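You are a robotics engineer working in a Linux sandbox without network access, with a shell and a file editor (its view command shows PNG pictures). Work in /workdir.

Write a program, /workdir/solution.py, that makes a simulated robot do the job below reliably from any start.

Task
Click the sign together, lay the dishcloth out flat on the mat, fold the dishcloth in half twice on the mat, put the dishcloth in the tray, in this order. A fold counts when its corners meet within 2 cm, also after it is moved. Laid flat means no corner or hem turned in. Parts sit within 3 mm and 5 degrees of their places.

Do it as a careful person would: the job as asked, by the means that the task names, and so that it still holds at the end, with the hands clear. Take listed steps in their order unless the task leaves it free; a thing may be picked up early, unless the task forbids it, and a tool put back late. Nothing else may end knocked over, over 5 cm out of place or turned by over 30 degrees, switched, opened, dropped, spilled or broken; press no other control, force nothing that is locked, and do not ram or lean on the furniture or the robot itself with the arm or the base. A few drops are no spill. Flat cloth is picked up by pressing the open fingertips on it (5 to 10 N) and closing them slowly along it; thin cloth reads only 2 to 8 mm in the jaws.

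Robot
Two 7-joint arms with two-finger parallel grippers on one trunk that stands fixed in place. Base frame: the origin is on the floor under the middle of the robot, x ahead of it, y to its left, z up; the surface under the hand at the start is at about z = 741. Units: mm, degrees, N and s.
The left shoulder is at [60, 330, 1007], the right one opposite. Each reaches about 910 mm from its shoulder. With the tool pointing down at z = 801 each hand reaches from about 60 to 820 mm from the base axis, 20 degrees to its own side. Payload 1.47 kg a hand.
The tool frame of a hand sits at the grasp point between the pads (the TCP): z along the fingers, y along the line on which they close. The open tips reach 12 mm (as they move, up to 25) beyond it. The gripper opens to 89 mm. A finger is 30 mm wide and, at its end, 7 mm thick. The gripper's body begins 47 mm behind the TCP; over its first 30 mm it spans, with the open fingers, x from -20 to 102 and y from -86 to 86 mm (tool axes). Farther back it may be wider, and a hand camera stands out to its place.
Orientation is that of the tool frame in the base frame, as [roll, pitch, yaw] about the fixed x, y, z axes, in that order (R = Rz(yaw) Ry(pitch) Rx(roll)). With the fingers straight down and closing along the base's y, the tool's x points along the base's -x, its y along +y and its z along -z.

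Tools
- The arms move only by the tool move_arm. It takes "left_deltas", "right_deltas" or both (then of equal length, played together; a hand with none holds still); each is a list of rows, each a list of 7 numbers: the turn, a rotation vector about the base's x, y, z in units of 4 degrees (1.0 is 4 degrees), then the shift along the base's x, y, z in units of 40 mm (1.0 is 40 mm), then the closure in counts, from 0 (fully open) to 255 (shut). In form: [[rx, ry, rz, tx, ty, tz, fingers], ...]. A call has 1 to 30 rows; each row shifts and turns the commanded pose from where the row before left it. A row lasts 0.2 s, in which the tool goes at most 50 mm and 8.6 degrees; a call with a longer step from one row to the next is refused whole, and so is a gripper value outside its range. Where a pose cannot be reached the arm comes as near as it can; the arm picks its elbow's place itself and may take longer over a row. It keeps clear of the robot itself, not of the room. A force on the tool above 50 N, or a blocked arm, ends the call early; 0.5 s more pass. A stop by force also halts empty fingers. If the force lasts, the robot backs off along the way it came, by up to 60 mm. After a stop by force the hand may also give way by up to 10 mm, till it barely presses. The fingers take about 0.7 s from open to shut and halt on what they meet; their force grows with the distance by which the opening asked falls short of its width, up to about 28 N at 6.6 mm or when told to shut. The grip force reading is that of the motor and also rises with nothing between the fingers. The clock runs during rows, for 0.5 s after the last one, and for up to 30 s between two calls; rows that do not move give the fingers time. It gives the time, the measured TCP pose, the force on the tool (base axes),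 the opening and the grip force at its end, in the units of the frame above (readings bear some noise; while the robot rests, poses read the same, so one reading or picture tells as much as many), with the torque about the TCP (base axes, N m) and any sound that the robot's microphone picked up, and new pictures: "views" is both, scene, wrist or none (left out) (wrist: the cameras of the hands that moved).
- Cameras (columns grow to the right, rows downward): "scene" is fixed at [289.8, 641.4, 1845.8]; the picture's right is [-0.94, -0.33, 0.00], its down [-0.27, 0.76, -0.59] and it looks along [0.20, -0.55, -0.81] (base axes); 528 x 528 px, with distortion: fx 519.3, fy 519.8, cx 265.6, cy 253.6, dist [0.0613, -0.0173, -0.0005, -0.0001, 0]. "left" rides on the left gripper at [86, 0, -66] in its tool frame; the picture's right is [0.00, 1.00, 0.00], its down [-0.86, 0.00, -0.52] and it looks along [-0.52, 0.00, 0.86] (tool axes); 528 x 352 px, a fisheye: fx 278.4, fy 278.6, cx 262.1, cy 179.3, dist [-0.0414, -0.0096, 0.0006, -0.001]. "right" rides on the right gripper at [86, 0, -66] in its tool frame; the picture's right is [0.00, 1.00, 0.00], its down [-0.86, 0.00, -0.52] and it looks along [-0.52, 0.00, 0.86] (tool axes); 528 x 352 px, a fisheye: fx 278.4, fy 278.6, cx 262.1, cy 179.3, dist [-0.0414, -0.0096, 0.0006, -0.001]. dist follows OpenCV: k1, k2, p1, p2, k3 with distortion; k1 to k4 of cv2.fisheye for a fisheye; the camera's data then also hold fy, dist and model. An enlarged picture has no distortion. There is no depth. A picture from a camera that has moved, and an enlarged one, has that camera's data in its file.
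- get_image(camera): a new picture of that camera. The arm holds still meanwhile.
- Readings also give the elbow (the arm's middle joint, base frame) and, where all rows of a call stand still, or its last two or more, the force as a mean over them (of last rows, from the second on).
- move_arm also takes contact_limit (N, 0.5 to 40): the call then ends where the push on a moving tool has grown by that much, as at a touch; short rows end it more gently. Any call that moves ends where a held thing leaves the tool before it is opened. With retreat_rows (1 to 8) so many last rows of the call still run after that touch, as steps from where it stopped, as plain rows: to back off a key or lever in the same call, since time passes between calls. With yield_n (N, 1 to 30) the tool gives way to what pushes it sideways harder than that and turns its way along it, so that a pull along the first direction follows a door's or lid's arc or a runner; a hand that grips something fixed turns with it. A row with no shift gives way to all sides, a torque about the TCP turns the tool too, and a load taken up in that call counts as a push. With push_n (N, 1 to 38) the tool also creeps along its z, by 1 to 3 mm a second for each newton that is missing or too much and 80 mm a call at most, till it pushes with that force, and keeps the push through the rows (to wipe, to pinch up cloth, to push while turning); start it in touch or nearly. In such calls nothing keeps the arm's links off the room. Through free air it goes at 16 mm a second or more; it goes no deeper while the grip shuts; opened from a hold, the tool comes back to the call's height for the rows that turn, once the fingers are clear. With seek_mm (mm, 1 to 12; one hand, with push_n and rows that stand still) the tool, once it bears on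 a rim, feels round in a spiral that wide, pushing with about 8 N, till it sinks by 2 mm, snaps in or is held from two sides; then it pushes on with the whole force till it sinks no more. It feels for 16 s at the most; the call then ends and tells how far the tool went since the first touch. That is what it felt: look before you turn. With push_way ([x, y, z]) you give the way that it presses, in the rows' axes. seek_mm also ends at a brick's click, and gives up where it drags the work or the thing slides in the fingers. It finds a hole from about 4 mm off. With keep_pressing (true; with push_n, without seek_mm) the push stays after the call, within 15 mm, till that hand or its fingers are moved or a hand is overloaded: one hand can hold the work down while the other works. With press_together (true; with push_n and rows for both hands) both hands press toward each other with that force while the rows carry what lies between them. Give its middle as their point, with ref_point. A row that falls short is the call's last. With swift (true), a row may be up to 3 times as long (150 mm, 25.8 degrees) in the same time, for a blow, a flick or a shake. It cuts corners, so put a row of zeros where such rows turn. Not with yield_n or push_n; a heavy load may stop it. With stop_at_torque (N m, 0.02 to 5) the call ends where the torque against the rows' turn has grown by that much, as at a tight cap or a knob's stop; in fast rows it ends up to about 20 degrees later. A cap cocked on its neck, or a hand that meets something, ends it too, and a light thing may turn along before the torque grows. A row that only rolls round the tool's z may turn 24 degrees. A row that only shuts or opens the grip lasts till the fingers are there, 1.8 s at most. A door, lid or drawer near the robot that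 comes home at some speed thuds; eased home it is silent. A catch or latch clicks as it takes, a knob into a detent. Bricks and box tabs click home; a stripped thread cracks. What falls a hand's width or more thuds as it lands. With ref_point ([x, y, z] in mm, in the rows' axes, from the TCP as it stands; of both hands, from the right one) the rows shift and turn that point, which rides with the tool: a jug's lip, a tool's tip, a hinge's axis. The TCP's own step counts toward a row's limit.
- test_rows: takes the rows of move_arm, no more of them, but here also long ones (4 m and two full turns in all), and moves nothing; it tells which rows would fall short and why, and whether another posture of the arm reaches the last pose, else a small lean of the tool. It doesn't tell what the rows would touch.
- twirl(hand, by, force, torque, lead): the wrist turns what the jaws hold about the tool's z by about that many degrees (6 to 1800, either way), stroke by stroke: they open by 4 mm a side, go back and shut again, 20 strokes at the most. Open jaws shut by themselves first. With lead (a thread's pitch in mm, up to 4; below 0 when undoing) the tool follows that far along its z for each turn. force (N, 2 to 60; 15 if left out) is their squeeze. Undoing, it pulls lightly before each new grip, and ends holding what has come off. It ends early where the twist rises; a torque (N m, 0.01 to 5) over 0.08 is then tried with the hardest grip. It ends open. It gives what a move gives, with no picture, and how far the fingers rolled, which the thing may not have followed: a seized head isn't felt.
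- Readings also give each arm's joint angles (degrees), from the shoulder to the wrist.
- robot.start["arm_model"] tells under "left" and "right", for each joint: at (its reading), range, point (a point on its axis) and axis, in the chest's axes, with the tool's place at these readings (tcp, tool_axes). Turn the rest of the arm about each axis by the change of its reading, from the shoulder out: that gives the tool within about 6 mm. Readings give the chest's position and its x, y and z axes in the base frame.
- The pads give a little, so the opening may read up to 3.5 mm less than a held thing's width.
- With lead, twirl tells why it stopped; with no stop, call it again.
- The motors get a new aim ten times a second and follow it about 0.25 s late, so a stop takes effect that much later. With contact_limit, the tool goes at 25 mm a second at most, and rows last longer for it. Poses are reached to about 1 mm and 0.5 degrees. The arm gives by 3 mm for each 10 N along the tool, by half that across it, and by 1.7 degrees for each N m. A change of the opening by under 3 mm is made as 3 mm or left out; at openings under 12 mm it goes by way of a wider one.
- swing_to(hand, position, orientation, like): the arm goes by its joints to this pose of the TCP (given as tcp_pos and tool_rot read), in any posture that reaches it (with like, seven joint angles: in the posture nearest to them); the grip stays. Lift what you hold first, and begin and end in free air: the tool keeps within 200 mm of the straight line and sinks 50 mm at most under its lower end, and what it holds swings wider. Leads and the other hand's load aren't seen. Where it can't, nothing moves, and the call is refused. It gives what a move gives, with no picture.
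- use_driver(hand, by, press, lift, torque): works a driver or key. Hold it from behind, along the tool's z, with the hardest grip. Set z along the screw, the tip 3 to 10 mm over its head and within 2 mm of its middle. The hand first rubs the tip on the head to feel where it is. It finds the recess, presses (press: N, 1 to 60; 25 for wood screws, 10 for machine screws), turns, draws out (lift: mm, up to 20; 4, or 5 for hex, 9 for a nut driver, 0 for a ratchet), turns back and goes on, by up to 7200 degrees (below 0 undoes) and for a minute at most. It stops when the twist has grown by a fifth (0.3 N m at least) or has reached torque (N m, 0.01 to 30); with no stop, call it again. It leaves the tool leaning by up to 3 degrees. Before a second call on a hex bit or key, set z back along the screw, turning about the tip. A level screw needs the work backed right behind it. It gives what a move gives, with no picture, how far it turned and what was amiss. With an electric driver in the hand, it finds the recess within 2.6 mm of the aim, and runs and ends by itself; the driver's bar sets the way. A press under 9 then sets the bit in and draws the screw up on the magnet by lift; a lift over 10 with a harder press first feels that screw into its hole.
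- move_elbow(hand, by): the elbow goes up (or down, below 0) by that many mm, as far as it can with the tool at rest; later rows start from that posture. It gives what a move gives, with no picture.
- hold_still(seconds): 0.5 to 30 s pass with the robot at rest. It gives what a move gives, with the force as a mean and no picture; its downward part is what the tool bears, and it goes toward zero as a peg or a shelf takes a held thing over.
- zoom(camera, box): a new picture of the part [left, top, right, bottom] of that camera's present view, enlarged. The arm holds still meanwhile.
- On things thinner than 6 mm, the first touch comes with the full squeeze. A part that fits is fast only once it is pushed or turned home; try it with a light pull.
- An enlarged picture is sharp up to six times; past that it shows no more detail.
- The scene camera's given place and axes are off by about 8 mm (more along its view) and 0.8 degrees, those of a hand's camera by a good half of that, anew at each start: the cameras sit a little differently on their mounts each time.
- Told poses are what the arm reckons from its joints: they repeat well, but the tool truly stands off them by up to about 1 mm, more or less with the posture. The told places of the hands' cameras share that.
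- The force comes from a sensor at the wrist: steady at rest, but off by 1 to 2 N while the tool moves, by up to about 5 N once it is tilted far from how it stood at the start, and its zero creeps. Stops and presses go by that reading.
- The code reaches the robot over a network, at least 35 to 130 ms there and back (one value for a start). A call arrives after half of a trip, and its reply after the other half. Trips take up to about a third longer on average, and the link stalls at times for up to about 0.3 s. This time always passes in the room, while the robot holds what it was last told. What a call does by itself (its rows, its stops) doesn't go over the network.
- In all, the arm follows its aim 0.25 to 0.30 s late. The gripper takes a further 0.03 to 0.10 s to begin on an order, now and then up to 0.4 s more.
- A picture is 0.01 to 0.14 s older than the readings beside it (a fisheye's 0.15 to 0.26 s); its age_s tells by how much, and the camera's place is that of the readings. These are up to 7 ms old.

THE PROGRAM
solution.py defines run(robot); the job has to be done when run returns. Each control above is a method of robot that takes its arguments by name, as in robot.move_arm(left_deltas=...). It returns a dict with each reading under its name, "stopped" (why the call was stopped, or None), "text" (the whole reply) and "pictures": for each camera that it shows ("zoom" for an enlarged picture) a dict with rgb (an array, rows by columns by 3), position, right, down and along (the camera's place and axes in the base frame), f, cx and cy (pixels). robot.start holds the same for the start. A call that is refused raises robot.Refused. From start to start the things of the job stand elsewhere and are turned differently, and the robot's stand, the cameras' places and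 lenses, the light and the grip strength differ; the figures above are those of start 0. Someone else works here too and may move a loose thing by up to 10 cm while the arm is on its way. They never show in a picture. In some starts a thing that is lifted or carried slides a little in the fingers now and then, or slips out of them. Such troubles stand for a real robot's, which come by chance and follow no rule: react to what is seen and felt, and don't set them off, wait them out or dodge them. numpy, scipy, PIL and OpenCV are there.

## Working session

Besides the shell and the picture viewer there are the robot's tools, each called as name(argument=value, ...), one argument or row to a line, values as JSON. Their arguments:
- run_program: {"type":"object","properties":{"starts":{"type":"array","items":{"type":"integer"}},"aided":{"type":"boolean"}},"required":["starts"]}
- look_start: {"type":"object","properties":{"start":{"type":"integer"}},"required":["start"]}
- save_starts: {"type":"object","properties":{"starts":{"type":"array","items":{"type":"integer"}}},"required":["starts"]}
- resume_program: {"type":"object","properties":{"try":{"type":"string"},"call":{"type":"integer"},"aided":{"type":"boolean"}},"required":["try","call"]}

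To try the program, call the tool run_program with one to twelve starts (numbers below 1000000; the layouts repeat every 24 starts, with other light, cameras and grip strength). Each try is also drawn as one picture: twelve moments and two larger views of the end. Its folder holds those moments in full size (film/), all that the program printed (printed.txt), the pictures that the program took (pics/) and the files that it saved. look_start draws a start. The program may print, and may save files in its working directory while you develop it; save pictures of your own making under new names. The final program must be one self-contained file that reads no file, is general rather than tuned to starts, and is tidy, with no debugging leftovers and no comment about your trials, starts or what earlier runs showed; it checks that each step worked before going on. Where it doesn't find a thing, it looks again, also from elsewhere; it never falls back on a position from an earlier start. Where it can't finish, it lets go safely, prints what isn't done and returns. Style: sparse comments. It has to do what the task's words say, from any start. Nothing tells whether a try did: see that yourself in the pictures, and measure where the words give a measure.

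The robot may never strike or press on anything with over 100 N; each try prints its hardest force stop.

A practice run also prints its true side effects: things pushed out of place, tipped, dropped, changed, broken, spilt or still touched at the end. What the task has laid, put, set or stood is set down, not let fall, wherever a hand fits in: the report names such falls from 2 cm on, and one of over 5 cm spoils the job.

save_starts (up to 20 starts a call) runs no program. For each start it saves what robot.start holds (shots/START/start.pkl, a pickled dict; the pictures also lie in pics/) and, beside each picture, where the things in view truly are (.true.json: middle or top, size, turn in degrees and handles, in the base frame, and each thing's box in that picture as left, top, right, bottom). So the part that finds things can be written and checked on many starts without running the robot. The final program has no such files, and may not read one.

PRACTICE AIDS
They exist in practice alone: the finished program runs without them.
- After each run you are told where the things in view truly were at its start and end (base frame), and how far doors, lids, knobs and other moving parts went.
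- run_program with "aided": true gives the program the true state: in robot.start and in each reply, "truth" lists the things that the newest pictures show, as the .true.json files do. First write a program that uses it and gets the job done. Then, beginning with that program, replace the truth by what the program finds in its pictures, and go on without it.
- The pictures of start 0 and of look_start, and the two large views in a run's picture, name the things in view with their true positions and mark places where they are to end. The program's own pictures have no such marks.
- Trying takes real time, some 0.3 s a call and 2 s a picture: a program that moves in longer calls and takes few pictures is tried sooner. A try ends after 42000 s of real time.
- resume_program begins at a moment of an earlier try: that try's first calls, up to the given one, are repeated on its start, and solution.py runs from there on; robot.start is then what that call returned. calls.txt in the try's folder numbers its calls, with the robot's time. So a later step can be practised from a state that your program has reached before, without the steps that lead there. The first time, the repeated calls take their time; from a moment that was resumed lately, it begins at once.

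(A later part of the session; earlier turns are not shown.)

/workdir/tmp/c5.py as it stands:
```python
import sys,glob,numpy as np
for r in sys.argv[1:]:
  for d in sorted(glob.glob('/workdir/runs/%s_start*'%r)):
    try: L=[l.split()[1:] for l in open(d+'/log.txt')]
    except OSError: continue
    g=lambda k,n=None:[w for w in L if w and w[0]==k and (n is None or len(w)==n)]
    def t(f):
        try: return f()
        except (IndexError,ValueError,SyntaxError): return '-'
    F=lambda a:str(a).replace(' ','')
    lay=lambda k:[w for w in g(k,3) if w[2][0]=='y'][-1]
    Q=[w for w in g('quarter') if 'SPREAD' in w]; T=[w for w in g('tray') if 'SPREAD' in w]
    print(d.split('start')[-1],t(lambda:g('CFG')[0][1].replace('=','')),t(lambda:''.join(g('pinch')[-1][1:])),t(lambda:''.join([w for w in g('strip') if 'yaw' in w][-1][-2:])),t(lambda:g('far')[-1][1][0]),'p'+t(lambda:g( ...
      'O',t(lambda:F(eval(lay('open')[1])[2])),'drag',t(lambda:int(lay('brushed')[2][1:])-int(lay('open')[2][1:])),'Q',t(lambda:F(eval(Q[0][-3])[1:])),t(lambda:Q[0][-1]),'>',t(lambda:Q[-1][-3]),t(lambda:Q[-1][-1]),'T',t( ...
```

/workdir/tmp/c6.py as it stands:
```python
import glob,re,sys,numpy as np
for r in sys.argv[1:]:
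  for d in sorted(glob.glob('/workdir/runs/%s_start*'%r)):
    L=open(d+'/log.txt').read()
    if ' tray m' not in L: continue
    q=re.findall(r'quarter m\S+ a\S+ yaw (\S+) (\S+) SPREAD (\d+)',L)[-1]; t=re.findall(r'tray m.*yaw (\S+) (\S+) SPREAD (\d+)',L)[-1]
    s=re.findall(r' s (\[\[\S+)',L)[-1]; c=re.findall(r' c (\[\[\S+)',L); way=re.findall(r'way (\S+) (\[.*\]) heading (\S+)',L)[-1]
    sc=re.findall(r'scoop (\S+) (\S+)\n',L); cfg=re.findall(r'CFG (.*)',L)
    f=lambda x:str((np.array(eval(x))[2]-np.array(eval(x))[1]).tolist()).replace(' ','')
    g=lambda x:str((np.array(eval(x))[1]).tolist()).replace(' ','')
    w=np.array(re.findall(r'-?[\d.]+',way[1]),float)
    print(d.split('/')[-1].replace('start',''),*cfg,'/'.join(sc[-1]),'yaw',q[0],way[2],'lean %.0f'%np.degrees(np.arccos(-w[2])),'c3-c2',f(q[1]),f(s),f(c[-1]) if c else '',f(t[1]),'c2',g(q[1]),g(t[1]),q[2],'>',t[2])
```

run_program(
  starts=[181,182,184,188,191,192,194,195,196,199,200,204],
  aided=true,
)

```text
start 181: the program ran to its end; ended at 1095 s after 711 calls; force stops 0; side effects: none; picture: runs/160_start181/film.png
truly, at the start (base frame, mm): card frame middle [709.0, -202.0, 768.0], turned -128.0 degrees; offer card middle [615.0, 223.0, 778.0], turned -64.0 degrees; sign post middle [599.0, -66.0, 775.0], turned -109.0 degrees; sign post middle [591.0, -142.0, 749.0], turned -141.0 degrees; dishcloth middle [373.0, 349.0, 742.0], its own corners [[222.0, 549.0, 741.0], [165.0, 282.0, 697.0], [521.0, 160.0, 742.0], [585.0, 426.0, 751.0]], 100% lying open; mat top [390.0, -50.0, 741.0], turned -90.0 degrees; show tray top [501.0, -437.0, 744.0], turned -84.0 degrees; sign foot middle [615.0, 50.0, 752.0], turned -90.0 degrees; tray middle [501.0, -437.0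, 771.0], turned -84.0 degrees; card block middle [613.0, 223.0, 750.0], turned -64.0 degrees; leaflet middle [774.0, 87.0, 873.0], turned -91.0 degrees
truly, at the end (base frame, mm): card frame middle [615.0, 50.0, 842.0], turned -89.0 degrees; offer card middle [616.0, 50.0, 860.0], turned -89.0 degrees; header clip middle [616.0, 50.0, 895.0], turned -89.0 degrees; sign post middle [615.0, 18.0, 790.0], turned -103.0 degrees; sign post middle [615.0, 82.0, 790.0], turned 151.0 degrees; dishcloth middle [444.0, -429.0, 750.0], its own corners [[497.0, -334.0, 764.0], [489.0, -328.0, 761.0], [492.0, -326.0, 760.0], [493.0, -328.0, 755.0]], 26% lying open; mat top [390.0, -50.0, 741.0], turned -90.0 degrees; show tray top [501.0, -437.0, 744.0], turned -84.0 degrees; tray middle [501.0, -437.0, 771.0], turned -84.0 degrees
Trying again: the post is not in its place.
Done.

start 182: the program ran to its end; ended at 1285 s after 826 calls; force stops 0; side effects: none; picture: runs/160_start182/film.png
truly, at the start (base frame, mm): card frame middle [751.0, -263.0, 768.0], turned -141.0 degrees; offer card middle [763.0, 161.0, 778.0], turned -71.0 degrees; header clip middle [779.0, 326.0, 755.0], turned -79.0 degrees; sign post middle [690.0, 205.0, 749.0], turned -34.0 degrees; sign post middle [721.0, -60.0, 749.0], turned 54.0 degrees; dishcloth middle [510.0, 308.0, 739.0], its own corners [[378.0, 523.0, 741.0], [322.0, 264.0, 675.0], [637.0, 106.0, 742.0], [741.0, 358.0, 741.0]], 100% lying open; mat top [540.0, -50.0, 741.0], turned -90.0 degrees; show tray top [629.0, -493.0, 744.0], turned -84.0 degrees; tray middle [629.0, -493.0, 771.0], turned -84.0 degrees
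truly, at the end (base frame, mm): card frame middle [765.0, 50.0, 842.0], turned 90.0 degrees; offer card middle [764.0, 51.0, 860.0], turned -90.0 degrees; header clip middle [764.0, 51.0, 895.0], turned -90.0 degrees; sign post middle [765.0, 82.0, 790.0], turned 158.0 degrees; sign post middle [765.0, 18.0, 790.0], turned 63.0 degrees; dishcloth middle [554.0, -489.0, 750.0], its own corners [[613.0, -391.0, 755.0], [604.0, -388.0, 757.0], [607.0, -385.0, 757.0], [607.0, -388.0, 752.0]], 26% lying open; mat top [540.0, -50.0, 741.0], turned -90.0 degrees; show tray top [629.0, -493.0, 744.0], turned -84.0 degrees; tray middle [629.0, -493.0, 771.0], turned -84.0 degrees
Trying again: the post has been moved.
Trying again: the right arm was stopped: stopped (right hand): the held thing left the tool; the commanded pose is now the measured one.
Trying again: the post slipped out of the fingers.
Done.

start 184: the program ran to its end; ended at 1011 s after 649 calls; force stops 0; side effects: none; picture: runs/160_start184/film.png
truly, at the start (base frame, mm): card frame middle [685.0, -271.0, 768.0], turned 109.0 degrees; offer card middle [735.0, 154.0, 778.0], turned -93.0 degrees; header clip middle [654.0, 177.0, 755.0], turned -109.0 degrees; sign post middle [696.0, -180.0, 749.0], turned 25.0 degrees; sign post middle [771.0, -290.0, 749.0], turned -121.0 degrees; dishcloth middle [474.0, 249.0, 742.0], its own corners [[279.0, 408.0, 740.0], [264.0, 128.0, 729.0], [661.0, 114.0, 754.0], [680.0, 375.0, 741.0]], 100% lying open; mat top [490.0, -100.0, 741.0], turned -90.0 degrees; show tray top [609.0, -524.0, 744.0], turned -99.0 degrees; tray middle [609.0, -524.0, 771.0], turned -99.0 degrees; card block middle [734.0, 154.0, 750.0], turned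 -93.0 degrees; sign foot middle [715.0, 0.0, 752.0], turned -90.0 degrees
truly, at the end (base frame, mm): card frame middle [715.0, 0.0, 842.0], turned -90.0 degrees; offer card middle [715.0, 0.0, 860.0], turned -90.0 degrees; header clip middle [714.0, -1.0, 895.0], turned -90.0 degrees; sign post middle [715.0, -32.0, 790.0], turned -161.0 degrees; sign post middle [715.0, 32.0, 790.0], turned -95.0 degrees; dishcloth middle [536.0, -498.0, 751.0], its own corners [[597.0, -409.0, 767.0], [591.0, -407.0, 767.0], [596.0, -407.0, 766.0], [597.0, -408.0, 762.0]], 25% lying open; mat top [490.0, -100.0, 741.0], turned -90.0 degrees; show tray top [609.0, -524.0, 744.0], turned -99.0 degrees; tray middle [609.0, -524.0, 771.0], turned -99.0 degrees
Done.

start 188: the program ran to its end; ended at 978 s after 616 calls; force stops 0; side effects: none; picture: runs/160_start188/film.png
truly, at the start (base frame, mm): card frame middle [681.0, -186.0, 768.0], turned -6.0 degrees; offer card middle [641.0, 204.0, 778.0], turned -94.0 degrees; header clip middle [622.0, 384.0, 755.0], turned 91.0 degrees; sign post middle [790.0, -135.0, 749.0], turned 11.0 degrees; sign post middle [662.0, -80.0, 749.0], turned 113.0 degrees; dishcloth middle [410.0, 331.0, 740.0], its own corners [[216.0, 466.0, 708.0], [216.0, 185.0, 727.0], [615.0, 202.0, 741.0], [599.0, 483.0, 741.0]], 100% lying open; mat top [440.0, -50.0, 741.0], turned -90.0 degrees; show tray top [522.0, -482.0, 744.0], turned -93.0 degrees; card block middle [639.0, 204.0, 750.0], turned -94.0 degrees; sign foot middle [665.0, 50.0, 752.0], turned -90.0 degrees; tray middle [522.0, -482.0, 771.0], turned -93.0 degrees; leaflet middle [822.0, 116.0, 873.0], turned -94.0 degrees
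truly, at the end (base frame, mm): card frame middle [665.0, 50.0, 842.0], turned 90.0 degrees; offer card middle [664.0, 50.0, 860.0], turned -90.0 degrees; header clip middle [664.0, 50.0, 895.0], turned -90.0 degrees; sign post middle [665.0, 82.0, 790.0], turned 121.0 degrees; sign post middle [664.0, 18.0, 790.0], turned -33.0 degrees; dishcloth middle [451.0, -463.0, 751.0], its own corners [[521.0, -374.0, 763.0], [515.0, -372.0, 762.0], [518.0, -370.0, 760.0], [519.0, -373.0, 755.0]], 25% lying open; mat top [440.0, -50.0, 741.0], turned -90.0 degrees; show tray top [522.0, -482.0, 744.0], turned -93.0 degrees; tray middle [522.0, -482.0, 771.0], turned -93.0 degrees
Trying again: the right hand did not arrive: stopped in row 3 (right hand): the held thing left the tool; the commanded pose is now the measured one.
Trying again: the post slipped out of the fingers.
Done.

start 191: the program ran to its end; ended at 952 s after 619 calls; force stops 0; side effects: none; picture: runs/160_start191/film.png
truly, at the start (base frame, mm): card frame middle [769.0, -265.0, 768.0], turned -172.0 degrees; offer card middle [757.0, 193.0, 778.0], turned -61.0 degrees; header clip middle [639.0, 404.0, 755.0], turned -21.0 degrees; sign post middle [698.0, -104.0, 749.0], turned 169.0 degrees; sign post middle [768.0, 85.0, 749.0], turned 62.0 degrees; dishcloth middle [460.0, 263.0, 740.0], its own corners [[267.0, 393.0, 703.0], [269.0, 112.0, 731.0], [666.0, 141.0, 741.0], [634.0, 399.0, 772.0]], 100% lying open; mat top [490.0, -50.0, 741.0], turned -90.0 degrees; show tray top [537.0, -486.0, 744.0], turned -103.0 degrees; card block middle [756.0, 192.0, 750.0], turned -61.0 degrees; tray middle [537.0, -486.0, 771.0], turned -103.0 degrees; sign foot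 middle [715.0, 50.0, 752.0], turned -90.0 degrees
truly, at the end (base frame, mm): card frame middle [715.0, 49.0, 842.0], turned -90.0 degrees; offer card middle [715.0, 50.0, 860.0], turned -90.0 degrees; header clip middle [714.0, 50.0, 895.0], turned -90.0 degrees; sign post middle [715.0, 18.0, 790.0], turned 155.0 degrees; sign post middle [715.0, 82.0, 790.0], turned 158.0 degrees; dishcloth middle [467.0, -456.0, 751.0], its own corners [[545.0, -374.0, 763.0], [539.0, -373.0, 762.0], [541.0, -373.0, 761.0], [544.0, -376.0, 756.0]], 26% lying open; mat top [490.0, -50.0, 741.0], turned -90.0 degrees; show tray top [537.0, -486.0, 744.0], turned -103.0 degrees; tray middle [537.0, -486.0, 771.0], turned -103.0 degrees
Trying again: the post has been moved.
Done.

start 192: the program ran to its end; ended at 983 s after 602 calls; force stops 0; side effects: none; picture: runs/160_start192/film.png
truly, at the start (base frame, mm): card frame middle [678.0, -317.0, 769.0], turned -164.0 degrees; offer card middle [693.0, 149.0, 778.0], turned -87.0 degrees; header clip middle [689.0, 272.0, 755.0], turned 82.0 degrees; sign post middle [685.0, -209.0, 749.0], turned 176.0 degrees; sign post middle [670.0, -111.0, 749.0], turned 98.0 degrees; dishcloth middle [458.0, 253.0, 739.0], its own corners [[316.0, 462.0, 741.0], [273.0, 199.0, 674.0], [592.0, 52.0, 742.0], [691.0, 315.0, 741.0]], 100% lying open; mat top [490.0, -100.0, 741.0], turned -90.0 degrees; show tray top [545.0, -543.0, 744.0], turned -80.0 degrees; card block middle [691.0, 149.0, 750.0], turned -87.0 degrees; sign foot middle [715.0, 0.0, 752.0], turned -90.0 degrees; leaflet middle [909.0, 17.0, 873.0], turned -90.0 degrees
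truly, at the end (base frame, mm): card frame middle [715.0, -1.0, 842.0], turned -90.0 degrees; offer card middle [715.0, 0.0, 860.0], turned -90.0 degrees; header clip middle [714.0, -1.0, 895.0], turned 90.0 degrees; sign post middle [715.0, -32.0, 790.0], turned -148.0 degrees; sign post middle [715.0, 32.0, 790.0], turned -150.0 degrees; dishcloth middle [557.0, -523.0, 751.0], its own corners [[600.0, -423.0, 762.0], [590.0, -421.0, 769.0], [595.0, -418.0, 770.0], [598.0, -421.0, 763.0]], 26% lying open; mat top [490.0, -100.0, 741.0], turned -90.0 degrees; show tray top [545.0, -543.0, 744.0], turned -80.0 degrees; tray middle [545.0, -543.0, 771.0], turned -80.0 degrees
Trying again: the foot has been moved.
Done.

start 194: the program ran to its end; ended at 977 s after 629 calls; force stops 0; side effects: none; picture: runs/160_start194/film.png
truly, at the start (base frame, mm): card frame middle [746.0, -218.0, 768.0], turned 42.0 degrees; offer card middle [724.0, 163.0, 778.0], turned -62.0 degrees; header clip middle [749.0, 254.0, 755.0], turned -138.0 degrees; sign post middle [667.0, -189.0, 749.0], turned -68.0 degrees; dishcloth middle [449.0, 237.0, 739.0], its own corners [[273.0, 397.0, 711.0], [276.0, 119.0, 690.0], [634.0, 90.0, 742.0], [655.0, 361.0, 741.0]], 95% lying open; mat top [490.0, -100.0, 741.0], turned -90.0 degrees; show tray top [610.0, -449.0, 744.0], turned -94.0 degrees; card block middle [723.0, 162.0, 750.0], turned -62.0 degrees; tray middle [610.0, -449.0, 771.0], turned -94.0 degrees; sign foot middle [715.0, 0.0, 752.0], turned -90.0 degrees
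truly, at the end (base frame, mm): card frame middle [715.0, 0.0, 842.0], turned 90.0 degrees; offer card middle [715.0, 1.0, 860.0], turned -90.0 degrees; header clip middle [713.0, 0.0, 895.0], turned 89.0 degrees; sign post middle [715.0, -32.0, 790.0], turned -12.0 degrees; sign post middle [715.0, 32.0, 790.0], turned -90.0 degrees; dishcloth middle [537.0, -432.0, 751.0], its own corners [[593.0, -335.0, 766.0], [586.0, -335.0, 765.0], [591.0, -334.0, 764.0], [593.0, -337.0, 759.0]], 26% lying open; mat top [490.0, -100.0, 741.0], turned -90.0 degrees; show tray top [610.0, -449.0, 744.0], turned -94.0 degrees; tray middle [610.0, -449.0, 771.0], turned -94.0 degrees
Done.

start 195: the program ran to its end; ended at 865 s after 560 calls; force stops 0; side effects: none; picture: runs/160_start195/film.png
truly, at the start (base frame, mm): card frame middle [620.0, -316.0, 769.0], turned -156.0 degrees; offer card middle [679.0, 106.0, 778.0], turned -88.0 degrees; header clip middle [637.0, 122.0, 755.0], turned -90.0 degrees; sign post middle [657.0, -143.0, 749.0], turned 165.0 degrees; sign post middle [663.0, -226.0, 749.0], turned -94.0 degrees; dishcloth middle [408.0, 213.0, 740.0], its own corners [[218.0, 345.0, 702.0], [217.0, 64.0, 725.0], [614.0, 87.0, 741.0], [593.0, 368.0, 741.0]], 100% lying open; mat top [440.0, -150.0, 741.0], turned -90.0 degrees; show tray top [544.0, -545.0, 744.0], turned -101.0 degrees; card block middle [677.0, 106.0, 750.0], turned -88.0 degrees; tray middle [544.0, -545.0, 771.0], turned -101.0 degrees; sign foot middle [665.0, -50.0, 752.0], turned -90.0 degrees
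truly, at the end (base frame, mm): card frame middle [664.0, -50.0, 842.0], turned -90.0 degrees; offer card middle [664.0, -49.0, 860.0], turned -90.0 degrees; header clip middle [664.0, -50.0, 895.0], turned -90.0 degrees; sign post middle [665.0, -82.0, 790.0], turned -156.0 degrees; sign post middle [665.0, -18.0, 790.0], turned -149.0 degrees; dishcloth middle [471.0, -521.0, 751.0], its own corners [[531.0, -429.0, 766.0], [528.0, -429.0, 764.0], [529.0, -427.0, 764.0], [532.0, -430.0, 758.0]], 27% lying open; mat top [440.0, -150.0, 741.0], turned -90.0 degrees; show tray top [544.0, -545.0, 744.0], turned -101.0 degrees; tray middle [544.0, -545.0, 771.0], turned -101.0 degrees
Trying again: the left hand did not arrive: stopped in row 3 (left hand): the held thing left the tool; the commanded pose is now the measured one.
Trying again: the card slipped out of the fingers.
Done.

start 196: the program ran to its end; ended at 852 s after 543 calls; force stops 0; side effects: none; picture: runs/160_start196/film.png
truly, at the start (base frame, mm): card frame middle [619.0, -209.0, 769.0], turned 18.0 degrees; offer card middle [644.0, 78.0, 778.0], turned -92.0 degrees; header clip middle [706.0, 148.0, 755.0], turned 96.0 degrees; sign post middle [659.0, -328.0, 749.0], turned 115.0 degrees; sign post middle [742.0, -320.0, 749.0], turned -153.0 degrees; dishcloth middle [402.0, 270.0, 739.0], its own corners [[249.0, 472.0, 741.0], [223.0, 204.0, 671.0], [547.0, 77.0, 742.0], [631.0, 345.0, 741.0]], 100% lying open; mat top [440.0, -150.0, 741.0], turned -90.0 degrees; show tray top [490.0, -585.0, 744.0], turned -92.0 degrees; card block middle [642.0, 78.0, 750.0], turned -92.0 degrees; sign foot middle [665.0, -50.0, 752.0], turned -90.0 degrees
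truly, at the end (base frame, mm): card frame middle [664.0, -51.0, 842.0], turned 90.0 degrees; offer card middle [665.0, -50.0, 860.0], turned -90.0 degrees; header clip middle [666.0, -50.0, 895.0], turned 90.0 degrees; sign post middle [665.0, -82.0, 790.0], turned -141.0 degrees; sign post middle [665.0, -18.0, 790.0], turned -149.0 degrees; dishcloth middle [434.0, -570.0, 751.0], its own corners [[500.0, -480.0, 763.0], [497.0, -478.0, 758.0], [497.0, -477.0, 757.0], [498.0, -477.0, 755.0]], 26% lying open; mat top [440.0, -150.0, 741.0], turned -90.0 degrees; show tray top [490.0, -585.0, 744.0], turned -92.0 degrees; tray middle [490.0, -585.0, 771.0], turned -92.0 degrees
Done.

start 199: the program ran to its end; ended at 860 s after 550 calls; force stops 0; side effects: none; picture: runs/160_start199/film.png
truly, at the start (base frame, mm): card frame middle [712.0, -244.0, 768.0], turned 175.0 degrees; offer card middle [581.0, 219.0, 778.0], turned -60.0 degrees; header clip middle [592.0, 334.0, 755.0], turned -137.0 degrees; sign post middle [651.0, -147.0, 749.0], turned -98.0 degrees; sign post middle [597.0, -94.0, 749.0], turned 95.0 degrees; dishcloth middle [361.0, 337.0, 739.0], its own corners [[212.0, 542.0, 741.0], [173.0, 276.0, 679.0], [502.0, 141.0, 742.0], [592.0, 407.0, 741.0]], 100% lying open; mat top [390.0, -50.0, 741.0], turned -90.0 degrees; show tray top [499.0, -434.0, 744.0], turned -95.0 degrees; card block middle [579.0, 218.0, 750.0], turned -60.0 degrees; sign foot middle [615.0, 50.0, 752.0], turned -90.0 degrees; tray middle [499.0, -434.0, 771.0], turned -95.0 degrees; leaflet middle [812.0, 90.0, 873.0], turned -90.0 degrees
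truly, at the end (base frame, mm): card frame middle [615.0, 49.0, 842.0], turned -89.0 degrees; offer card middle [616.0, 49.0, 860.0], turned -90.0 degrees; header clip middle [616.0, 49.0, 895.0], turned 90.0 degrees; sign post middle [615.0, 82.0, 790.0], turned -150.0 degrees; sign post middle [615.0, 18.0, 790.0], turned -149.0 degrees; dishcloth middle [428.0, -418.0, 750.0], its own corners [[484.0, -323.0, 763.0], [479.0, -320.0, 764.0], [487.0, -320.0, 763.0], [489.0, -323.0, 757.0]], 26% lying open; mat top [390.0, -50.0, 741.0], turned -90.0 degrees; show tray top [499.0, -434.0, 744.0], turned -95.0 degrees; tray middle [499.0, -434.0, 771.0], turned -95.0 degrees
Done.

start 200: the program ran to its end; ended at 1006 s after 595 calls; force stops 0; side effects: none; picture: runs/160_start200/film.png
truly, at the start (base frame, mm): card frame middle [684.0, -127.0, 768.0], turned -114.0 degrees; offer card middle [679.0, 257.0, 778.0], turned -88.0 degrees; header clip middle [702.0, 403.0, 755.0], turned 6.0 degrees; sign post middle [610.0, 261.0, 749.0], turned -27.0 degrees; sign post middle [803.0, -183.0, 749.0], turned 130.0 degrees; dishcloth middle [409.0, 314.0, 740.0], its own corners [[273.0, 526.0, 741.0], [222.0, 265.0, 677.0], [545.0, 121.0, 742.0], [633.0, 347.0, 741.0]], 97% lying open; mat top [440.0, 0.0, 741.0], turned -90.0 degrees; show tray top [522.0, -421.0, 744.0], turned -87.0 degrees; tray middle [522.0, -421.0, 771.0], turned -87.0 degrees; card block middle [677.0, 256.0, 750.0], turned -88.0 degrees; sign foot middle [665.0, 100.0, 752.0], turned -90.0 degrees
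truly, at the end (base frame, mm): card frame middle [665.0, 100.0, 842.0], turned -90.0 degrees; offer card middle [666.0, 101.0, 860.0], turned -90.0 degrees; header clip middle [666.0, 101.0, 895.0], turned -89.0 degrees; sign post middle [665.0, 68.0, 790.0], turned 160.0 degrees; sign post middle [665.0, 132.0, 790.0], turned -128.0 degrees; dishcloth middle [468.0, -411.0, 750.0], its own corners [[525.0, -321.0, 765.0], [523.0, -315.0, 757.0], [527.0, -310.0, 758.0], [528.0, -313.0, 753.0]], 26% lying open; mat top [440.0, 0.0, 741.0], turned -90.0 degrees; show tray top [522.0, -421.0, 744.0], turned -87.0 degrees; tray middle [522.0, -421.0, 771.0], turned -87.0 degrees
Done.

start 204: the program ran to its end; ended at 959 s after 610 calls; force stops 0; side effects: none; picture: runs/160_start204/film.png
truly, at the start (base frame, mm): card frame middle [670.0, -179.0, 768.0], turned 164.0 degrees; offer card middle [667.0, 197.0, 778.0], turned -78.0 degrees; header clip middle [578.0, 326.0, 755.0], turned 92.0 degrees; sign post middle [657.0, -271.0, 749.0], turned -3.0 degrees; sign post middle [686.0, -101.0, 749.0], turned -130.0 degrees; dishcloth middle [389.0, 295.0, 738.0], its own corners [[229.0, 465.0, 707.0], [228.0, 188.0, 672.0], [565.0, 133.0, 742.0], [595.0, 389.0, 745.0]], 91% lying open; mat top [440.0, -50.0, 741.0], turned -90.0 degrees; show tray top [509.0, -455.0, 744.0], turned -94.0 degrees; tray middle [509.0, -455.0, 771.0], turned -94.0 degrees; card block middle [665.0, 196.0, 750.0], turned -78.0 degrees; sign foot middle [665.0, 50.0, 752.0], turned -90.0 degrees
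truly, at the end (base frame, mm): card frame middle [665.0, 49.0, 842.0], turned -90.0 degrees; offer card middle [665.0, 49.0, 860.0], turned -90.0 degrees; header clip middle [664.0, 49.0, 895.0], turned 90.0 degrees; sign post middle [665.0, 17.0, 790.0], turned -142.0 degrees; sign post middle [665.0, 81.0, 790.0], turned -149.0 degrees; dishcloth middle [445.0, -441.0, 751.0], its own corners [[513.0, -352.0, 760.0], [502.0, -347.0, 761.0], [514.0, -347.0, 754.0], [517.0, -351.0, 745.0]], 27% lying open; mat top [440.0, -50.0, 741.0], turned -90.0 degrees; show tray top [509.0, -455.0, 744.0], turned -94.0 degrees; tray middle [509.0, -455.0, 772.0], turned -94.0 degrees
Done.
```

```bash
cd /workdir; python3 tmp/c6.py 160; for d in runs/160_start*; do echo "${d#*start} $(grep -E ' open m| draw \(| slide \[| draw up' $d/log.txt | sed -E 's/.*open m([0-9.]+) a([0-9.]+) yaw (-?[0-9]+) at (\[[^]]*\]) warp ([0-9]+) err ([0-9]+) w (.*)/\1:w\5/; s/.*draw \((.), (.)\).*/D\1\2/; s/.*slide .*,.*\[(-?[0-9]+),.*/S\1/; s/.*draw up (.*)/U(\1)/' | tr '\n' ' ')"; done; python3 tmp/c5.py 160 | cut -c1-230; grep -E "FAILED|slid\?|STOP" runs/160_start*/log.txt runs/158_start1[4678]*/log.txt | cut -c6-190
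```

```text
160_181 3.2/3.2 yaw 102 -83 lean 11 c3-c2 [2,-6,9] [0,-6,9] [-5,-8,5] [-6,-8,3] c2 [3,2,1] [3,-1,1] 13 > 12
160_182 3.3/3.3 yaw 101 -84 lean 11 c3-c2 [-1,4,4] [-1,1,5] [-9,-5,-3] [-8,-4,-2] c2 [3,-3,2] [3,-3,0] 10 > 10
160_184 6.5/3.2 yaw 98 -85 lean 11 c3-c2 [-3,0,7] [-3,-3,7] [-6,-2,1] [-6,-2,0] c2 [2,0,1] [5,0,1] 10 > 8
160_188 4.0/3.6 yaw 94 -91 lean 11 c3-c2 [0,4,7] [-1,0,7] [-6,-2,1] [-6,-2,1] c2 [0,-3,1] [3,-2,2] 11 > 8
160_191 4.4/4.0 yaw 90 -95 lean 11 c3-c2 [1,5,5] [-1,0,5] [-6,-1,1] [-6,-1,1] c2 [0,-2,2] [2,0,1] 12 > 8
160_192 6.3/3.0 yaw 102 -81 lean 11 c3-c2 [5,-5,4] [3,-7,4] [-9,-3,-6] [-9,-5,-7] c2 [5,-6,1] [6,-1,-1] 16 > 12
160_194 3.3/3.3 yaw 101 -84 lean 11 c3-c2 [0,3,7] [-1,0,7] [-7,-1,1] [-7,-1,1] c2 [3,-1,2] [5,0,1] 13 > 9
160_195 3.2/3.2 yaw 96 -87 lean 11 c3-c2 [2,5,7] [1,2,7] [-3,1,4] [-3,0,2] c2 [0,-4,2] [1,-2,0] 12 > 8
160_196 3.8/3.8 yaw 92 -92 lean 11 c3-c2 [-2,1,9] [-3,-1,9] [-3,-2,5] [-3,-2,5] c2 [2,2,2] [0,-1,1] 12 > 9
160_199 3.5/3.1 yaw 94 -85 lean 11 c3-c2 [4,-3,8] [2,-5,8] [-4,-1,0] [-5,-4,-1] c2 [8,0,2] [8,1,1] 17 > 13
160_200 3.7/3.7 yaw 98 -88 lean 11 c3-c2 [-1,-4,9] [-1,-5,10] [-1,-7,8] [-2,-6,8] c2 [4,1,2] [5,-5,-1] 13 > 15
160_204 3.6/3.1 yaw 86 -91 lean 11 c3-c2 [-6,-5,-1] [-6,-5,-2] [-11,-4,-1] [-11,-5,-1] c2 [0,2,8] [12,0,7] 12 > 22
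181 0.69:w7 U(90 90) 0.89:w3 S-55 0.91:w6 
182 0.66:w10 U(115 115) 0.91:w8 S-81 0.94:w5 
184 0.67:w5 U(115 61) 0.81:w9 S-95 0.93:w3 
188 0.63:w4 U(70 57) 0.76:w6 S-95 0.93:w3 D10 0.94:w4 
191 0.64:w6 U(125 53) 0.76:w8 S-95 0.94:w4 
192 0.66:w3 U(90 90) 0.87:w5 S-75 0.93:w4 
194 0.62:w3 U(115 86) 0.82:w8 S-95 0.94:w3 
195 0.64:w5 U(120 60) 0.77:w13 S-95 0.93:w3 
196 0.83:w6 U(45 41) 0.90:w4 S-95 0.93:w3 
199 0.66:w3 U(70 70) 0.83:w6 S-55 0.93:w3 
200 0.64:w5 U(110 110) 0.89:w9 S-75 0.91:w8 D10 0.93:w7 D23 0.93:w2 
204 0.60:w2 U(125 101) 0.83:w9 S-95 0.94:w4 
181 - [2.4,2.4] [0,-3][5,-5] r p15 sc 7/5 3/3 O [7,-14,18] drag 2 Q [[3,2,0],[7,-4,12]] 16 > [[0,-3,-2],[3,2,1],[5,-4,10]] 13 T [[-1,-2,-5],[3,-1,1],[-3,-9,4]] 12 m0.88
182 - [4.4,3.0] [1,-6][2,-7] r p0 sc 8/6 3/3 O [6,-8,13] drag 3 Q [[3,-3,2],[9,5,7]] 17 > [[0,-6,-1],[3,-3,2],[2,1,6]] 10 T [[0,-3,-5],[3,-3,0],[-5,-7,-2]] 10 m0.90
184 - [2.4,2.4] [-2,-4][5,-7] r p0 sc 7/5 6/3 O [10,-7,16] drag 0 Q [[2,0,1],[7,6,9]] 17 > [[-1,-4,-1],[2,0,1],[-1,0,8]] 10 T [[-1,-1,-4],[5,0,1],[-1,-2,1]] 8 m0.88
188 - [2.4,4.0] [-1,-5][5,-8] r p0 sc 8/6 4/4 O [6,-10,17] drag 2 Q [[0,-2,2],[9,8,10]] 18 > [[-1,-4,-2],[0,-3,1],[0,1,8]] 11 T [[-1,-3,-5],[3,-2,2],[-3,-4,3]] 8 m0.89
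191 - [2.4,2.4] [-1,-5][4,-8] r p1 sc 8/6 4/4 O [6,-9,16] drag 2 Q [[0,-2,2],[8,8,8]] 18 > [[-1,-6,-1],[0,-2,2],[1,3,7]] 12 T [[-3,-3,-5],[2,0,1],[-4,-1,2]] 8 m0.87
192 - [2.2,2.2] [1,-5][5,-5] r p0 sc 9/4 6/3 O [12,-18,18] drag 0 Q [[5,-5,2],[11,-11,9]] 18 > [[0,-5,-2],[5,-6,1],[10,-11,5]] 16 T [[-2,-4,-7],[6,-1,-1],[-3,-6,-8]] 12 m0.91
194 - [2.9,2.4] [-1,-6][4,-7] r p58 sc 7/6 3/3 O [9,-7,15] drag 4 Q [[4,-2,2],[10,6,10]] 20 > [[-1,-5,-1],[3,-1,2],[3,2,9]] 13 T [[-2,-3,-5],[5,0,1],[-2,-1,2]] 9 m0.87
195 - [2.4,2.4] [-1,-3][5,-7] r p24 sc 9/6 3/3 O [9,-8,16] drag 1 Q [[0,-3,2],[10,8,11]] 20 > [[-1,-4,-1],[0,-4,2],[2,1,9]] 12 T [[-3,-3,-6],[1,-2,0],[-2,-2,2]] 8 m0.90
196 - [3.8,2.4] [2,2][4,-6] r p0 sc 8/6 4/4 O [6,-6,16] drag 2 Q [[2,2,1],[6,7,11]] 14 > [[2,1,-1],[2,2,2],[0,3,11]] 12 T [[-1,0,-2],[0,-1,1],[-3,-3,6]] 9 m0.93
199 - [2.4,3.5] [-2,-4][6,-7] r p24 sc 6/6 4/3 O [15,-8,16] drag 0 Q [[8,-1,2],[14,-5,10]] 18 > [[-1,-5,-1],[8,0,2],[12,-3,10]] 17 T [[-2,-3,-6],[8,1,1],[3,-3,0]] 13 m0.87
200 - [2.8,2.8] [-1,-3][3,-5] r p0 sc 8/6 4/4 O [11,-19,18] drag 2 Q [[4,1,2],[11,2,14]] 19 > [[0,-4,-1],[4,1,2],[3,-3,11]] 13 T [[-1,-3,-5],[5,-5,-1],[3,-11,7]] 15 m0.89
204 - [2.3,3.1] [1,-5][3,-6] r p11 sc 10/10 4/3 O [5,-11,19] drag 23 Q [[-2,0,14],[-5,-4,15]] 18 > [[1,-4,-2],[0,2,8],[-6,-3,7]] 12 T [[-3,-4,-9],[12,0,7],[1,-5,6]] 22 m0.89
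160_start181/log.txt:#193 slid? 0.8 [9.6 5.1 0.8] [ 5.  -9.2  0. ]
160_start181/log.txt:#244 FAILED the post is not in its place < lose mount build_sign do_sign run
160_start181/log.txt:#346 STOP stopped in row 2 (right hand): the arm was blocked; the commanded pose is now the measured one ('l', [441.8, 69.0, 909.9], [179.8, -78.1, -6.6], [0.0, 0.0
160_start182/log.txt:#146 FAILED the post has been moved < look_again pick fetch mount build_sign
160_start182/log.txt:#235 FAILED the right arm was stopped: stopped (right hand): the held thing left the tool; the commanded pose is now the measured one < swing go click_in mount buil
160_start182/log.txt:#235 FAILED the post slipped out of the fingers < lose still_held mount build_sign do_sign
160_start182/log.txt:#287 FAILED swing_to was refused: it found no way there; nothing moved < call _logged swing go click_in
160_start182/log.txt:#316 FAILED swing_to was refused: it found no way there; nothing moved < call _logged swing go proudness
160_start182/log.txt:#503 STOP stopped in row 2 (left hand): the arm was blocked; the commanded pose is now the measured one ('l', [764.6, 61.8, 847.9], [-179.5, -57.4, -90.5], [-0.5, -
160_start182/log.txt:#526 STOP stopped in row 2 (left hand): the arm was blocked; the commanded pose is now the measured one ('l', [763.7, 49.8, 858.3], [179.6, -30.4, 0.0], [-1.0, 0.1,
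160_start182/log.txt:#621 STOP stopped in row 2 (left hand): the arm was blocked; the commanded pose is now the measured one ('l', [764.1, 61.3, 907.6], [-179.3, -50.5, -90.0], [0.3, -0
160_start182/log.txt:#643 STOP stopped in row 2 (left hand): the arm was blocked; the commanded pose is now the measured one ('l', [764.8, 50.1, 938.1], [-179.7, -30.1, -0.3], [0.0, -0.
160_start184/log.txt:#136 FAILED swing_to was refused: it found no way there; nothing moved < call _logged swing go click_in
160_start184/log.txt:#242 FAILED swing_to was refused: it found no way there; nothing moved < call _logged swing go click_in
160_start184/log.txt:#243 FAILED swing_to was refused: it found no way there; nothing moved < call _logged swing swing go
160_start184/log.txt:#276 STOP stopped in row 2 (right hand): the arm was blocked; the commanded pose is now the measured one ('l', [541.9, 20.4, 910.8], [179.9, -77.7, -6.5], [-2.1, -2
160_start184/log.txt:#299 STOP stopped in row 2 (left hand): the arm was blocked; the commanded pose is now the measured one ('l', [722.4, -0.0, 857.2], [-180.0, -14.9, -0.1], [-0.3, -0
160_start184/log.txt:#440 STOP stopped in row 2 (right hand): the arm was blocked; the commanded pose is now the measured one ('l', [541.6, 19.8, 970.8], [179.0, -77.9, -5.9], [-2.1, -2
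160_start184/log.txt:#464 STOP stopped in row 2 (left hand): the arm was blocked; the commanded pose is now the measured one ('l', [722.0, 0.1, 937.0], [179.8, -15.8, 0.3], [-0.1, 0.2, 
160_start188/log.txt:#112 FAILED the right hand did not arrive: stopped in row 3 (right hand): the held thing left the tool; the commanded pose is now the measured one < move pick fetch
160_start188/log.txt:#112 FAILED the post slipped out of the fingers < lose still_held mount build_sign do_sign
160_start188/log.txt:#260 STOP stopped in row 2 (right hand): the arm was blocked; the commanded pose is now the measured one ('l', [490.0, 66.0, 910.9], [179.0, -77.9, -3.7], [0.3, 0.8
160_start188/log.txt:#286 STOP stopped in row 2 (left hand): the arm was blocked; the commanded pose is now the measured one ('l', [664.9, 48.7, 853.2], [180.0, 0.1, -0.5], [-0.4, 0.8, 
160_start191/log.txt:#111 FAILED the post has been moved < look_again pick fetch mount build_sign
160_start191/log.txt:#130 FAILED swing_to was refused: it found no way there; nothing moved < call _logged swing go set_down
160_start191/log.txt:#130 FAILED swing_to was refused: it found no way there; nothing moved < call _logged swing swing go
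160_start191/log.txt:#270 STOP stopped in row 2 (right hand): the arm was blocked; the commanded pose is now the measured one ('l', [540.1, 57.5, 910.8], [-179.7, -78.2, -3.5], [-0.4, 0
160_start191/log.txt:#292 STOP stopped in row 2 (left hand): the arm was blocked; the commanded pose is now the measured one ('l', [721.9, 49.7, 856.2], [179.8, -15.1, -0.5], [-1.2, 0.7
160_start191/log.txt:#407 STOP stopped in row 2 (left hand): the arm was blocked; the commanded pose is now the measured one ('l', [715.0, 55.8, 910.5], [-178.9, -30.6, -90.1], [-0.1, 0
160_start191/log.txt:#428 STOP stopped in row 2 (left hand): the arm was blocked; the commanded pose is now the measured one ('l', [722.7, 47.9, 936.2], [180.0, -15.4, 0.3], [-0.1, 0.6,
160_start192/log.txt:#121 FAILED the foot has been moved < sight_in click_in mount build_sign do_sign
160_start192/log.txt:#260 STOP stopped in row 2 (left hand): the arm was blocked; the commanded pose is now the measured one ('l', [715.8, 5.2, 843.5], [-179.8, -29.9, -90.2], [-2.5, 0.
160_start192/log.txt:#284 STOP stopped in row 2 (right hand): the arm was blocked; the commanded pose is now the measured one ('l', [330.4, 598.8, 1010.1], [-180.0, -0.1, 45.1], [0.3, 0
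160_start192/log.txt:#399 STOP stopped in row 2 (left hand): the arm was blocked; the commanded pose is now the measured one ('l', [715.1, 8.0, 909.9], [179.1, 30.6, 90.0], [0.4, 0.3, 2
160_start192/log.txt:#422 STOP stopped in row 2 (right hand): the arm was blocked; the commanded pose is now the measured one ('l', [330.8, 598.8, 1009.6], [-180.0, -0.2, 45.3], [0.6, 0
160_start194/log.txt:#184 FAILED swing_to was refused: it found no way there; nothing moved < call _logged swing go click_in
160_start194/log.txt:#304 STOP stopped in row 2 (right hand): the arm was blocked; the commanded pose is now the measured one ('l', [542.3, 20.0, 910.6], [-179.3, -77.9, -7.5], [0.2, -0
160_start194/log.txt:#326 STOP stopped in row 2 (left hand): the arm was blocked; the commanded pose is now the measured one ('l', [723.1, 0.3, 857.9], [-180.0, -15.2, -0.3], [-1.2, -0.
160_start194/log.txt:#423 STOP stopped in row 2 (left hand): the arm was blocked; the commanded pose is now the measured one ('l', [715.1, 6.7, 913.4], [-179.2, -29.6, -90.8], [-0.2, 0.
160_start194/log.txt:#446 STOP stopped in row 2 (right hand): the arm was blocked; the commanded pose is now the measured one ('l', [331.1, 599.6, 1009.9], [179.8, 0.1, 44.9], [-0.2, 0.
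160_start195/log.txt:#159 FAILED swing_to was refused: it found no way there; nothing moved < call _logged swing go click_in
160_start195/log.txt:#248 FAILED the left hand did not arrive: stopped in row 3 (left hand): the held thing left the tool; the commanded pose is now the measured one < move pick fetch m
160_start195/log.txt:#248 FAILED the card slipped out of the fingers < lose still_held mount build_sign do_sign
160_start196/log.txt:#118 FAILED swing_to was refused: it found no way there; nothing moved < call _logged swing go click_in
160_start196/log.txt:#161 FAILED swing_to was refused: it found no way there; nothing moved < call _logged swing go click_in
160_start196/log.txt:#339 STOP stopped in row 2 (left hand): the arm was blocked; the commanded pose is now the measured one ('l', [665.9, -44.9, 911.9], [-179.7, -20.7, -89.9], [-1.2, 
160_start199/log.txt:#120 FAILED swing_to was refused: it found no way there; nothing moved < call _logged swing go click_in
160_start200/log.txt:#245 STOP stopped in row 2 (right hand): the arm was blocked; the commanded pose is now the measured one ('l', [490.3, 102.2, 910.0], [178.7, -78.0, 0.5], [0.1, 0.9
160_start204/log.txt:#123 FAILED swing_to was refused: it found no way there; nothing moved < call _logged swing go click_in
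160_start204/log.txt:#259 STOP stopped in row 2 (right hand): the arm was blocked; the commanded pose is now the measured one ('l', [490.8, 64.6, 911.3], [-179.7, -77.8, -5.4], [0.0, -0
160_start204/log.txt:#401 STOP stopped in row 2 (left hand): the arm was blocked; the commanded pose is now the measured one ('l', [666.0, 51.1, 911.7], [-179.6, -10.0, -89.7], [0.2, -1
158_start146/log.txt:#159 FAILED swing_to was refused: it found no way there; nothing moved < call _logged swing go click_in
158_start146/log.txt:#284 STOP stopped in row 2 (right hand): the arm was blocked; the commanded pose is now the measured one ('l', [543.1, 20.6, 911.6], [179.9, -78.0, -6.5], [-1.5, -0
158_start146/log.txt:#308 STOP stopped in row 2 (left hand): the arm was blocked; the commanded pose is now the measured one ('l', [724.7, 0.5, 857.5], [179.7, -15.3, -0.3], [-1.9, -0.4
158_start146/log.txt:#363 slid? 1.08 [ 0.4 -0.7  0.6] [-0.9 -0.2 -0.1]
158_start146/log.txt:#386 slid? 1.06 [ 0.6 -0.9  1. ] [-0.7 -0.3 -0.1]
158_start146/log.txt:#458 STOP stopped in row 2 (left hand): the arm was blocked; the commanded pose is now the measured one ('l', [715.4, 8.3, 911.5], [-179.2, -30.0, -89.9], [-0.7, 0.
158_start146/log.txt:#481 STOP stopped in row 2 (right hand): the arm was blocked; the commanded pose is now the measured one ('l', [331.1, 599.7, 1010.4], [-179.9, 0.1, 45.0], [-0.2, -
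158_start168/log.txt:#153 FAILED the right hand did not arrive: stopped in row 5 (right hand): the held thing left the tool; the commanded pose is now the measured one < move pick fetch
158_start168/log.txt:#154 FAILED the post slipped out of the fingers < lose still_held mount build_sign do_sign
158_start168/log.txt:#257 STOP stopped in row 2 (left hand): the arm was blocked; the commanded pose is now the measured one ('l', [714.8, 7.3, 843.2], [-179.4, -30.3, -90.3], [-0.4, 0.
158_start168/log.txt:#279 STOP stopped in row 2 (left hand): the arm was blocked; the commanded pose is now the measured one ('l', [721.6, 1.9, 857.7], [179.9, -15.2, -0.1], [-1.3, 0.7,
158_start168/log.txt:#393 STOP stopped in row 2 (left hand): the arm was blocked; the commanded pose is now the measured one ('l', [716.6, 10.2, 910.2], [-179.6, 40.3, 89.2], [0.1, -0.4
158_start168/log.txt:#415 STOP stopped in row 2 (left hand): the arm was blocked; the commanded pose is now the measured one ('l', [723.8, 1.9, 937.5], [179.7, -14.8, -0.8], [0.1, 0.1, 
158_start170/log.txt:#158 FAILED swing_to was refused: it found no way there; nothing moved < call _logged swing go click_in
158_start170/log.txt:#275 STOP stopped in row 2 (right hand): the arm was blocked; the commanded pose is now the measured one ('l', [541.2, 19.9, 910.5], [179.9, -78.1, -6.5], [0.7, 1.6
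158_start170/log.txt:#298 STOP stopped in row 2 (left hand): the arm was blocked; the commanded pose is now the measured one ('l', [722.7, 0.1, 858.3], [-179.6, -15.6, -0.1], [0.6, 1.4,
158_start170/log.txt:#397 STOP stopped in row 2 (left hand): the arm was blocked; the commanded pose is now the measured one ('l', [713.3, 6.7, 928.6], [-178.9, -30.3, -90.5], [2.0, 0.8
158_start170/log.txt:#420 STOP stopped in row 2 (left hand): the arm was blocked; the commanded pose is now the measured one ('l', [720.4, -0.1, 937.8], [179.6, -15.1, 0.3], [0.7, 0.9, 
158_start172/log.txt:#112 FAILED swing_to was refused: it found no way there; nothing moved < call _logged swing go click_in
158_start172/log.txt:#113 FAILED the right arm was stopped: stopped (right hand): the held thing left the tool; the commanded pose is now the measured one < swing swing go click_in moun
158_start172/log.txt:#113 FAILED the post slipped out of the fingers < lose still_held mount build_sign do_sign
158_start172/log.txt:#293 FAILED the left arm was stopped: stopped (left hand): the held thing left the tool; the commanded pose is now the measured one < swing go click_in mount build_
158_start172/log.txt:#293 FAILED the clip slipped out of the fingers < lose still_held mount build_sign do_sign
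158_start174/log.txt:#256 STOP stopped in row 2 (right hand): the arm was blocked; the commanded pose is now the measured one ('l', [491.2, 137.7, 911.5], [179.6, -77.9, 3.6], [0.6, -0.
158_start175/log.txt:#119 FAILED swing_to was refused: it found no way there; nothing moved < call _logged swing go click_in
158_start175/log.txt:#120 FAILED the right arm was stopped: stopped (right hand): the held thing left the tool; the commanded pose is now the measured one < swing swing go click_in moun
158_start175/log.txt:#120 FAILED the post slipped out of the fingers < lose still_held mount build_sign do_sign
158_start175/log.txt:#191 FAILED swing_to was refused: it found no way there; nothing moved < call _logged swing go click_in
158_start175/log.txt:#247 FAILED the right arm was stopped: stopped (right hand): the held thing left the tool; the commanded pose is now the measured one < swing go click_in mount buil
158_start175/log.txt:#247 FAILED the frame slipped out of the fingers < lose still_held mount build_sign do_sign
158_start175/log.txt:#514 FAILED swing_to was refused: it found no way there; nothing moved < call _logged swing swing go
158_start175/log.txt:#515 FAILED swing_to was refused: it found no way there; nothing moved < call _logged swing swing swing
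158_start175/log.txt:#535 FAILED swing_to was refused: it found no way there; nothing moved < call _logged swing swing go
158_start175/log.txt:#535 FAILED swing_to was refused: it found no way there; nothing moved < call _logged swing swing swing
158_start175/log.txt:#611 STOP stopped in row 14 (left hand): the force on the tool passed its limit at 63 N (the readings are from after the stop); the commanded pose is now the me ('l
158_start175/log.txt:#611 FAILED stopped in row 14 (left hand): the force on the tool passed its limit at 63 N (the readings are from after the stop); the commanded pose is now the meas
158_start176/log.txt:#260 STOP stopped in row 2 (right hand): the arm was blocked; the commanded pose is now the measured one ('l', [489.7, 103.1, 910.6], [-179.8, -77.9, -0.8], [0.4, -
158_start177/log.txt:#116 FAILED swing_to was refused: it found no way there; nothing moved < call _logged swing go click_in
158_start177/log.txt:#357 STOP stopped in row 2 (left hand): the arm was blocked; the commanded pose is now the measured one ('l', [662.1, -44.8, 911.6], [-179.4, -20.8, -89.6], [-0.9, 
158_start178/log.txt:#211 FAILED swing_to was refused: it found no way there; nothing moved < call _logged swing go click_in
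158_start178/log.txt:#211 FAILED swing_to was refused: it found no way there; nothing moved < call _logged swing swing go
158_start178/log.txt:#213 FAILED swing_to was refused: it found no way there; nothing moved < call _logged swing swing go
158_start178/log.txt:#238 STOP stopped in row 2 (right hand): the arm was blocked; the commanded pose is now the measured one ('l', [538.6, 58.8, 910.4], [179.0, -78.0, -2.2], [-0.7, -1
158_start178/log.txt:#261 STOP stopped in row 2 (left hand): the arm was blocked; the commanded pose is now the measured one ('l', [721.5, 47.8, 856.8], [180.0, -15.1, 0.1], [-1.4, -0.3
158_start178/log.txt:#354 STOP stopped in row 2 (left hand): the arm was blocked; the commanded pose is now the measured one ('l', [714.3, 57.1, 910.7], [-179.9, -30.3, -90.1], [-1.1, -
158_start178/log.txt:#376 STOP stopped in row 2 (left hand): the arm was blocked; the commanded pose is now the measured one ('l', [721.0, 50.8, 936.6], [179.8, -14.9, 0.1], [-0.7, -1.3
158_start179/log.txt:#413 FAILED the layers of the cloth were not taken evenly < scoop fold_across second_fold persist do_cloth
158_start180/log.txt:#111 FAILED swing_to was refused: it found no way there; nothing moved < call _logged swing go click_in
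158_start180/log.txt:#242 STOP stopped in row 2 (right hand): the arm was blocked; the commanded pose is now the measured one ('l', [490.2, 63.5, 910.0], [178.7, -77.9, -3.7], [0.4, 0.5
158_start180/log.txt:#266 STOP stopped in row 2 (left hand): the arm was blocked; the commanded pose is now the measured one ('l', [666.1, 48.5, 854.0], [179.7, -0.1, 0.9], [-0.7, 0.8, 
158_start180/log.txt:#354 FAILED the left arm was stopped: stopped (left hand): the held thing left the tool; the commanded pose is now the measured one < swing go click_in mount build_
158_start180/log.txt:#354 FAILED the clip slipped out of the fingers < lose still_held mount build_sign do_sign
```

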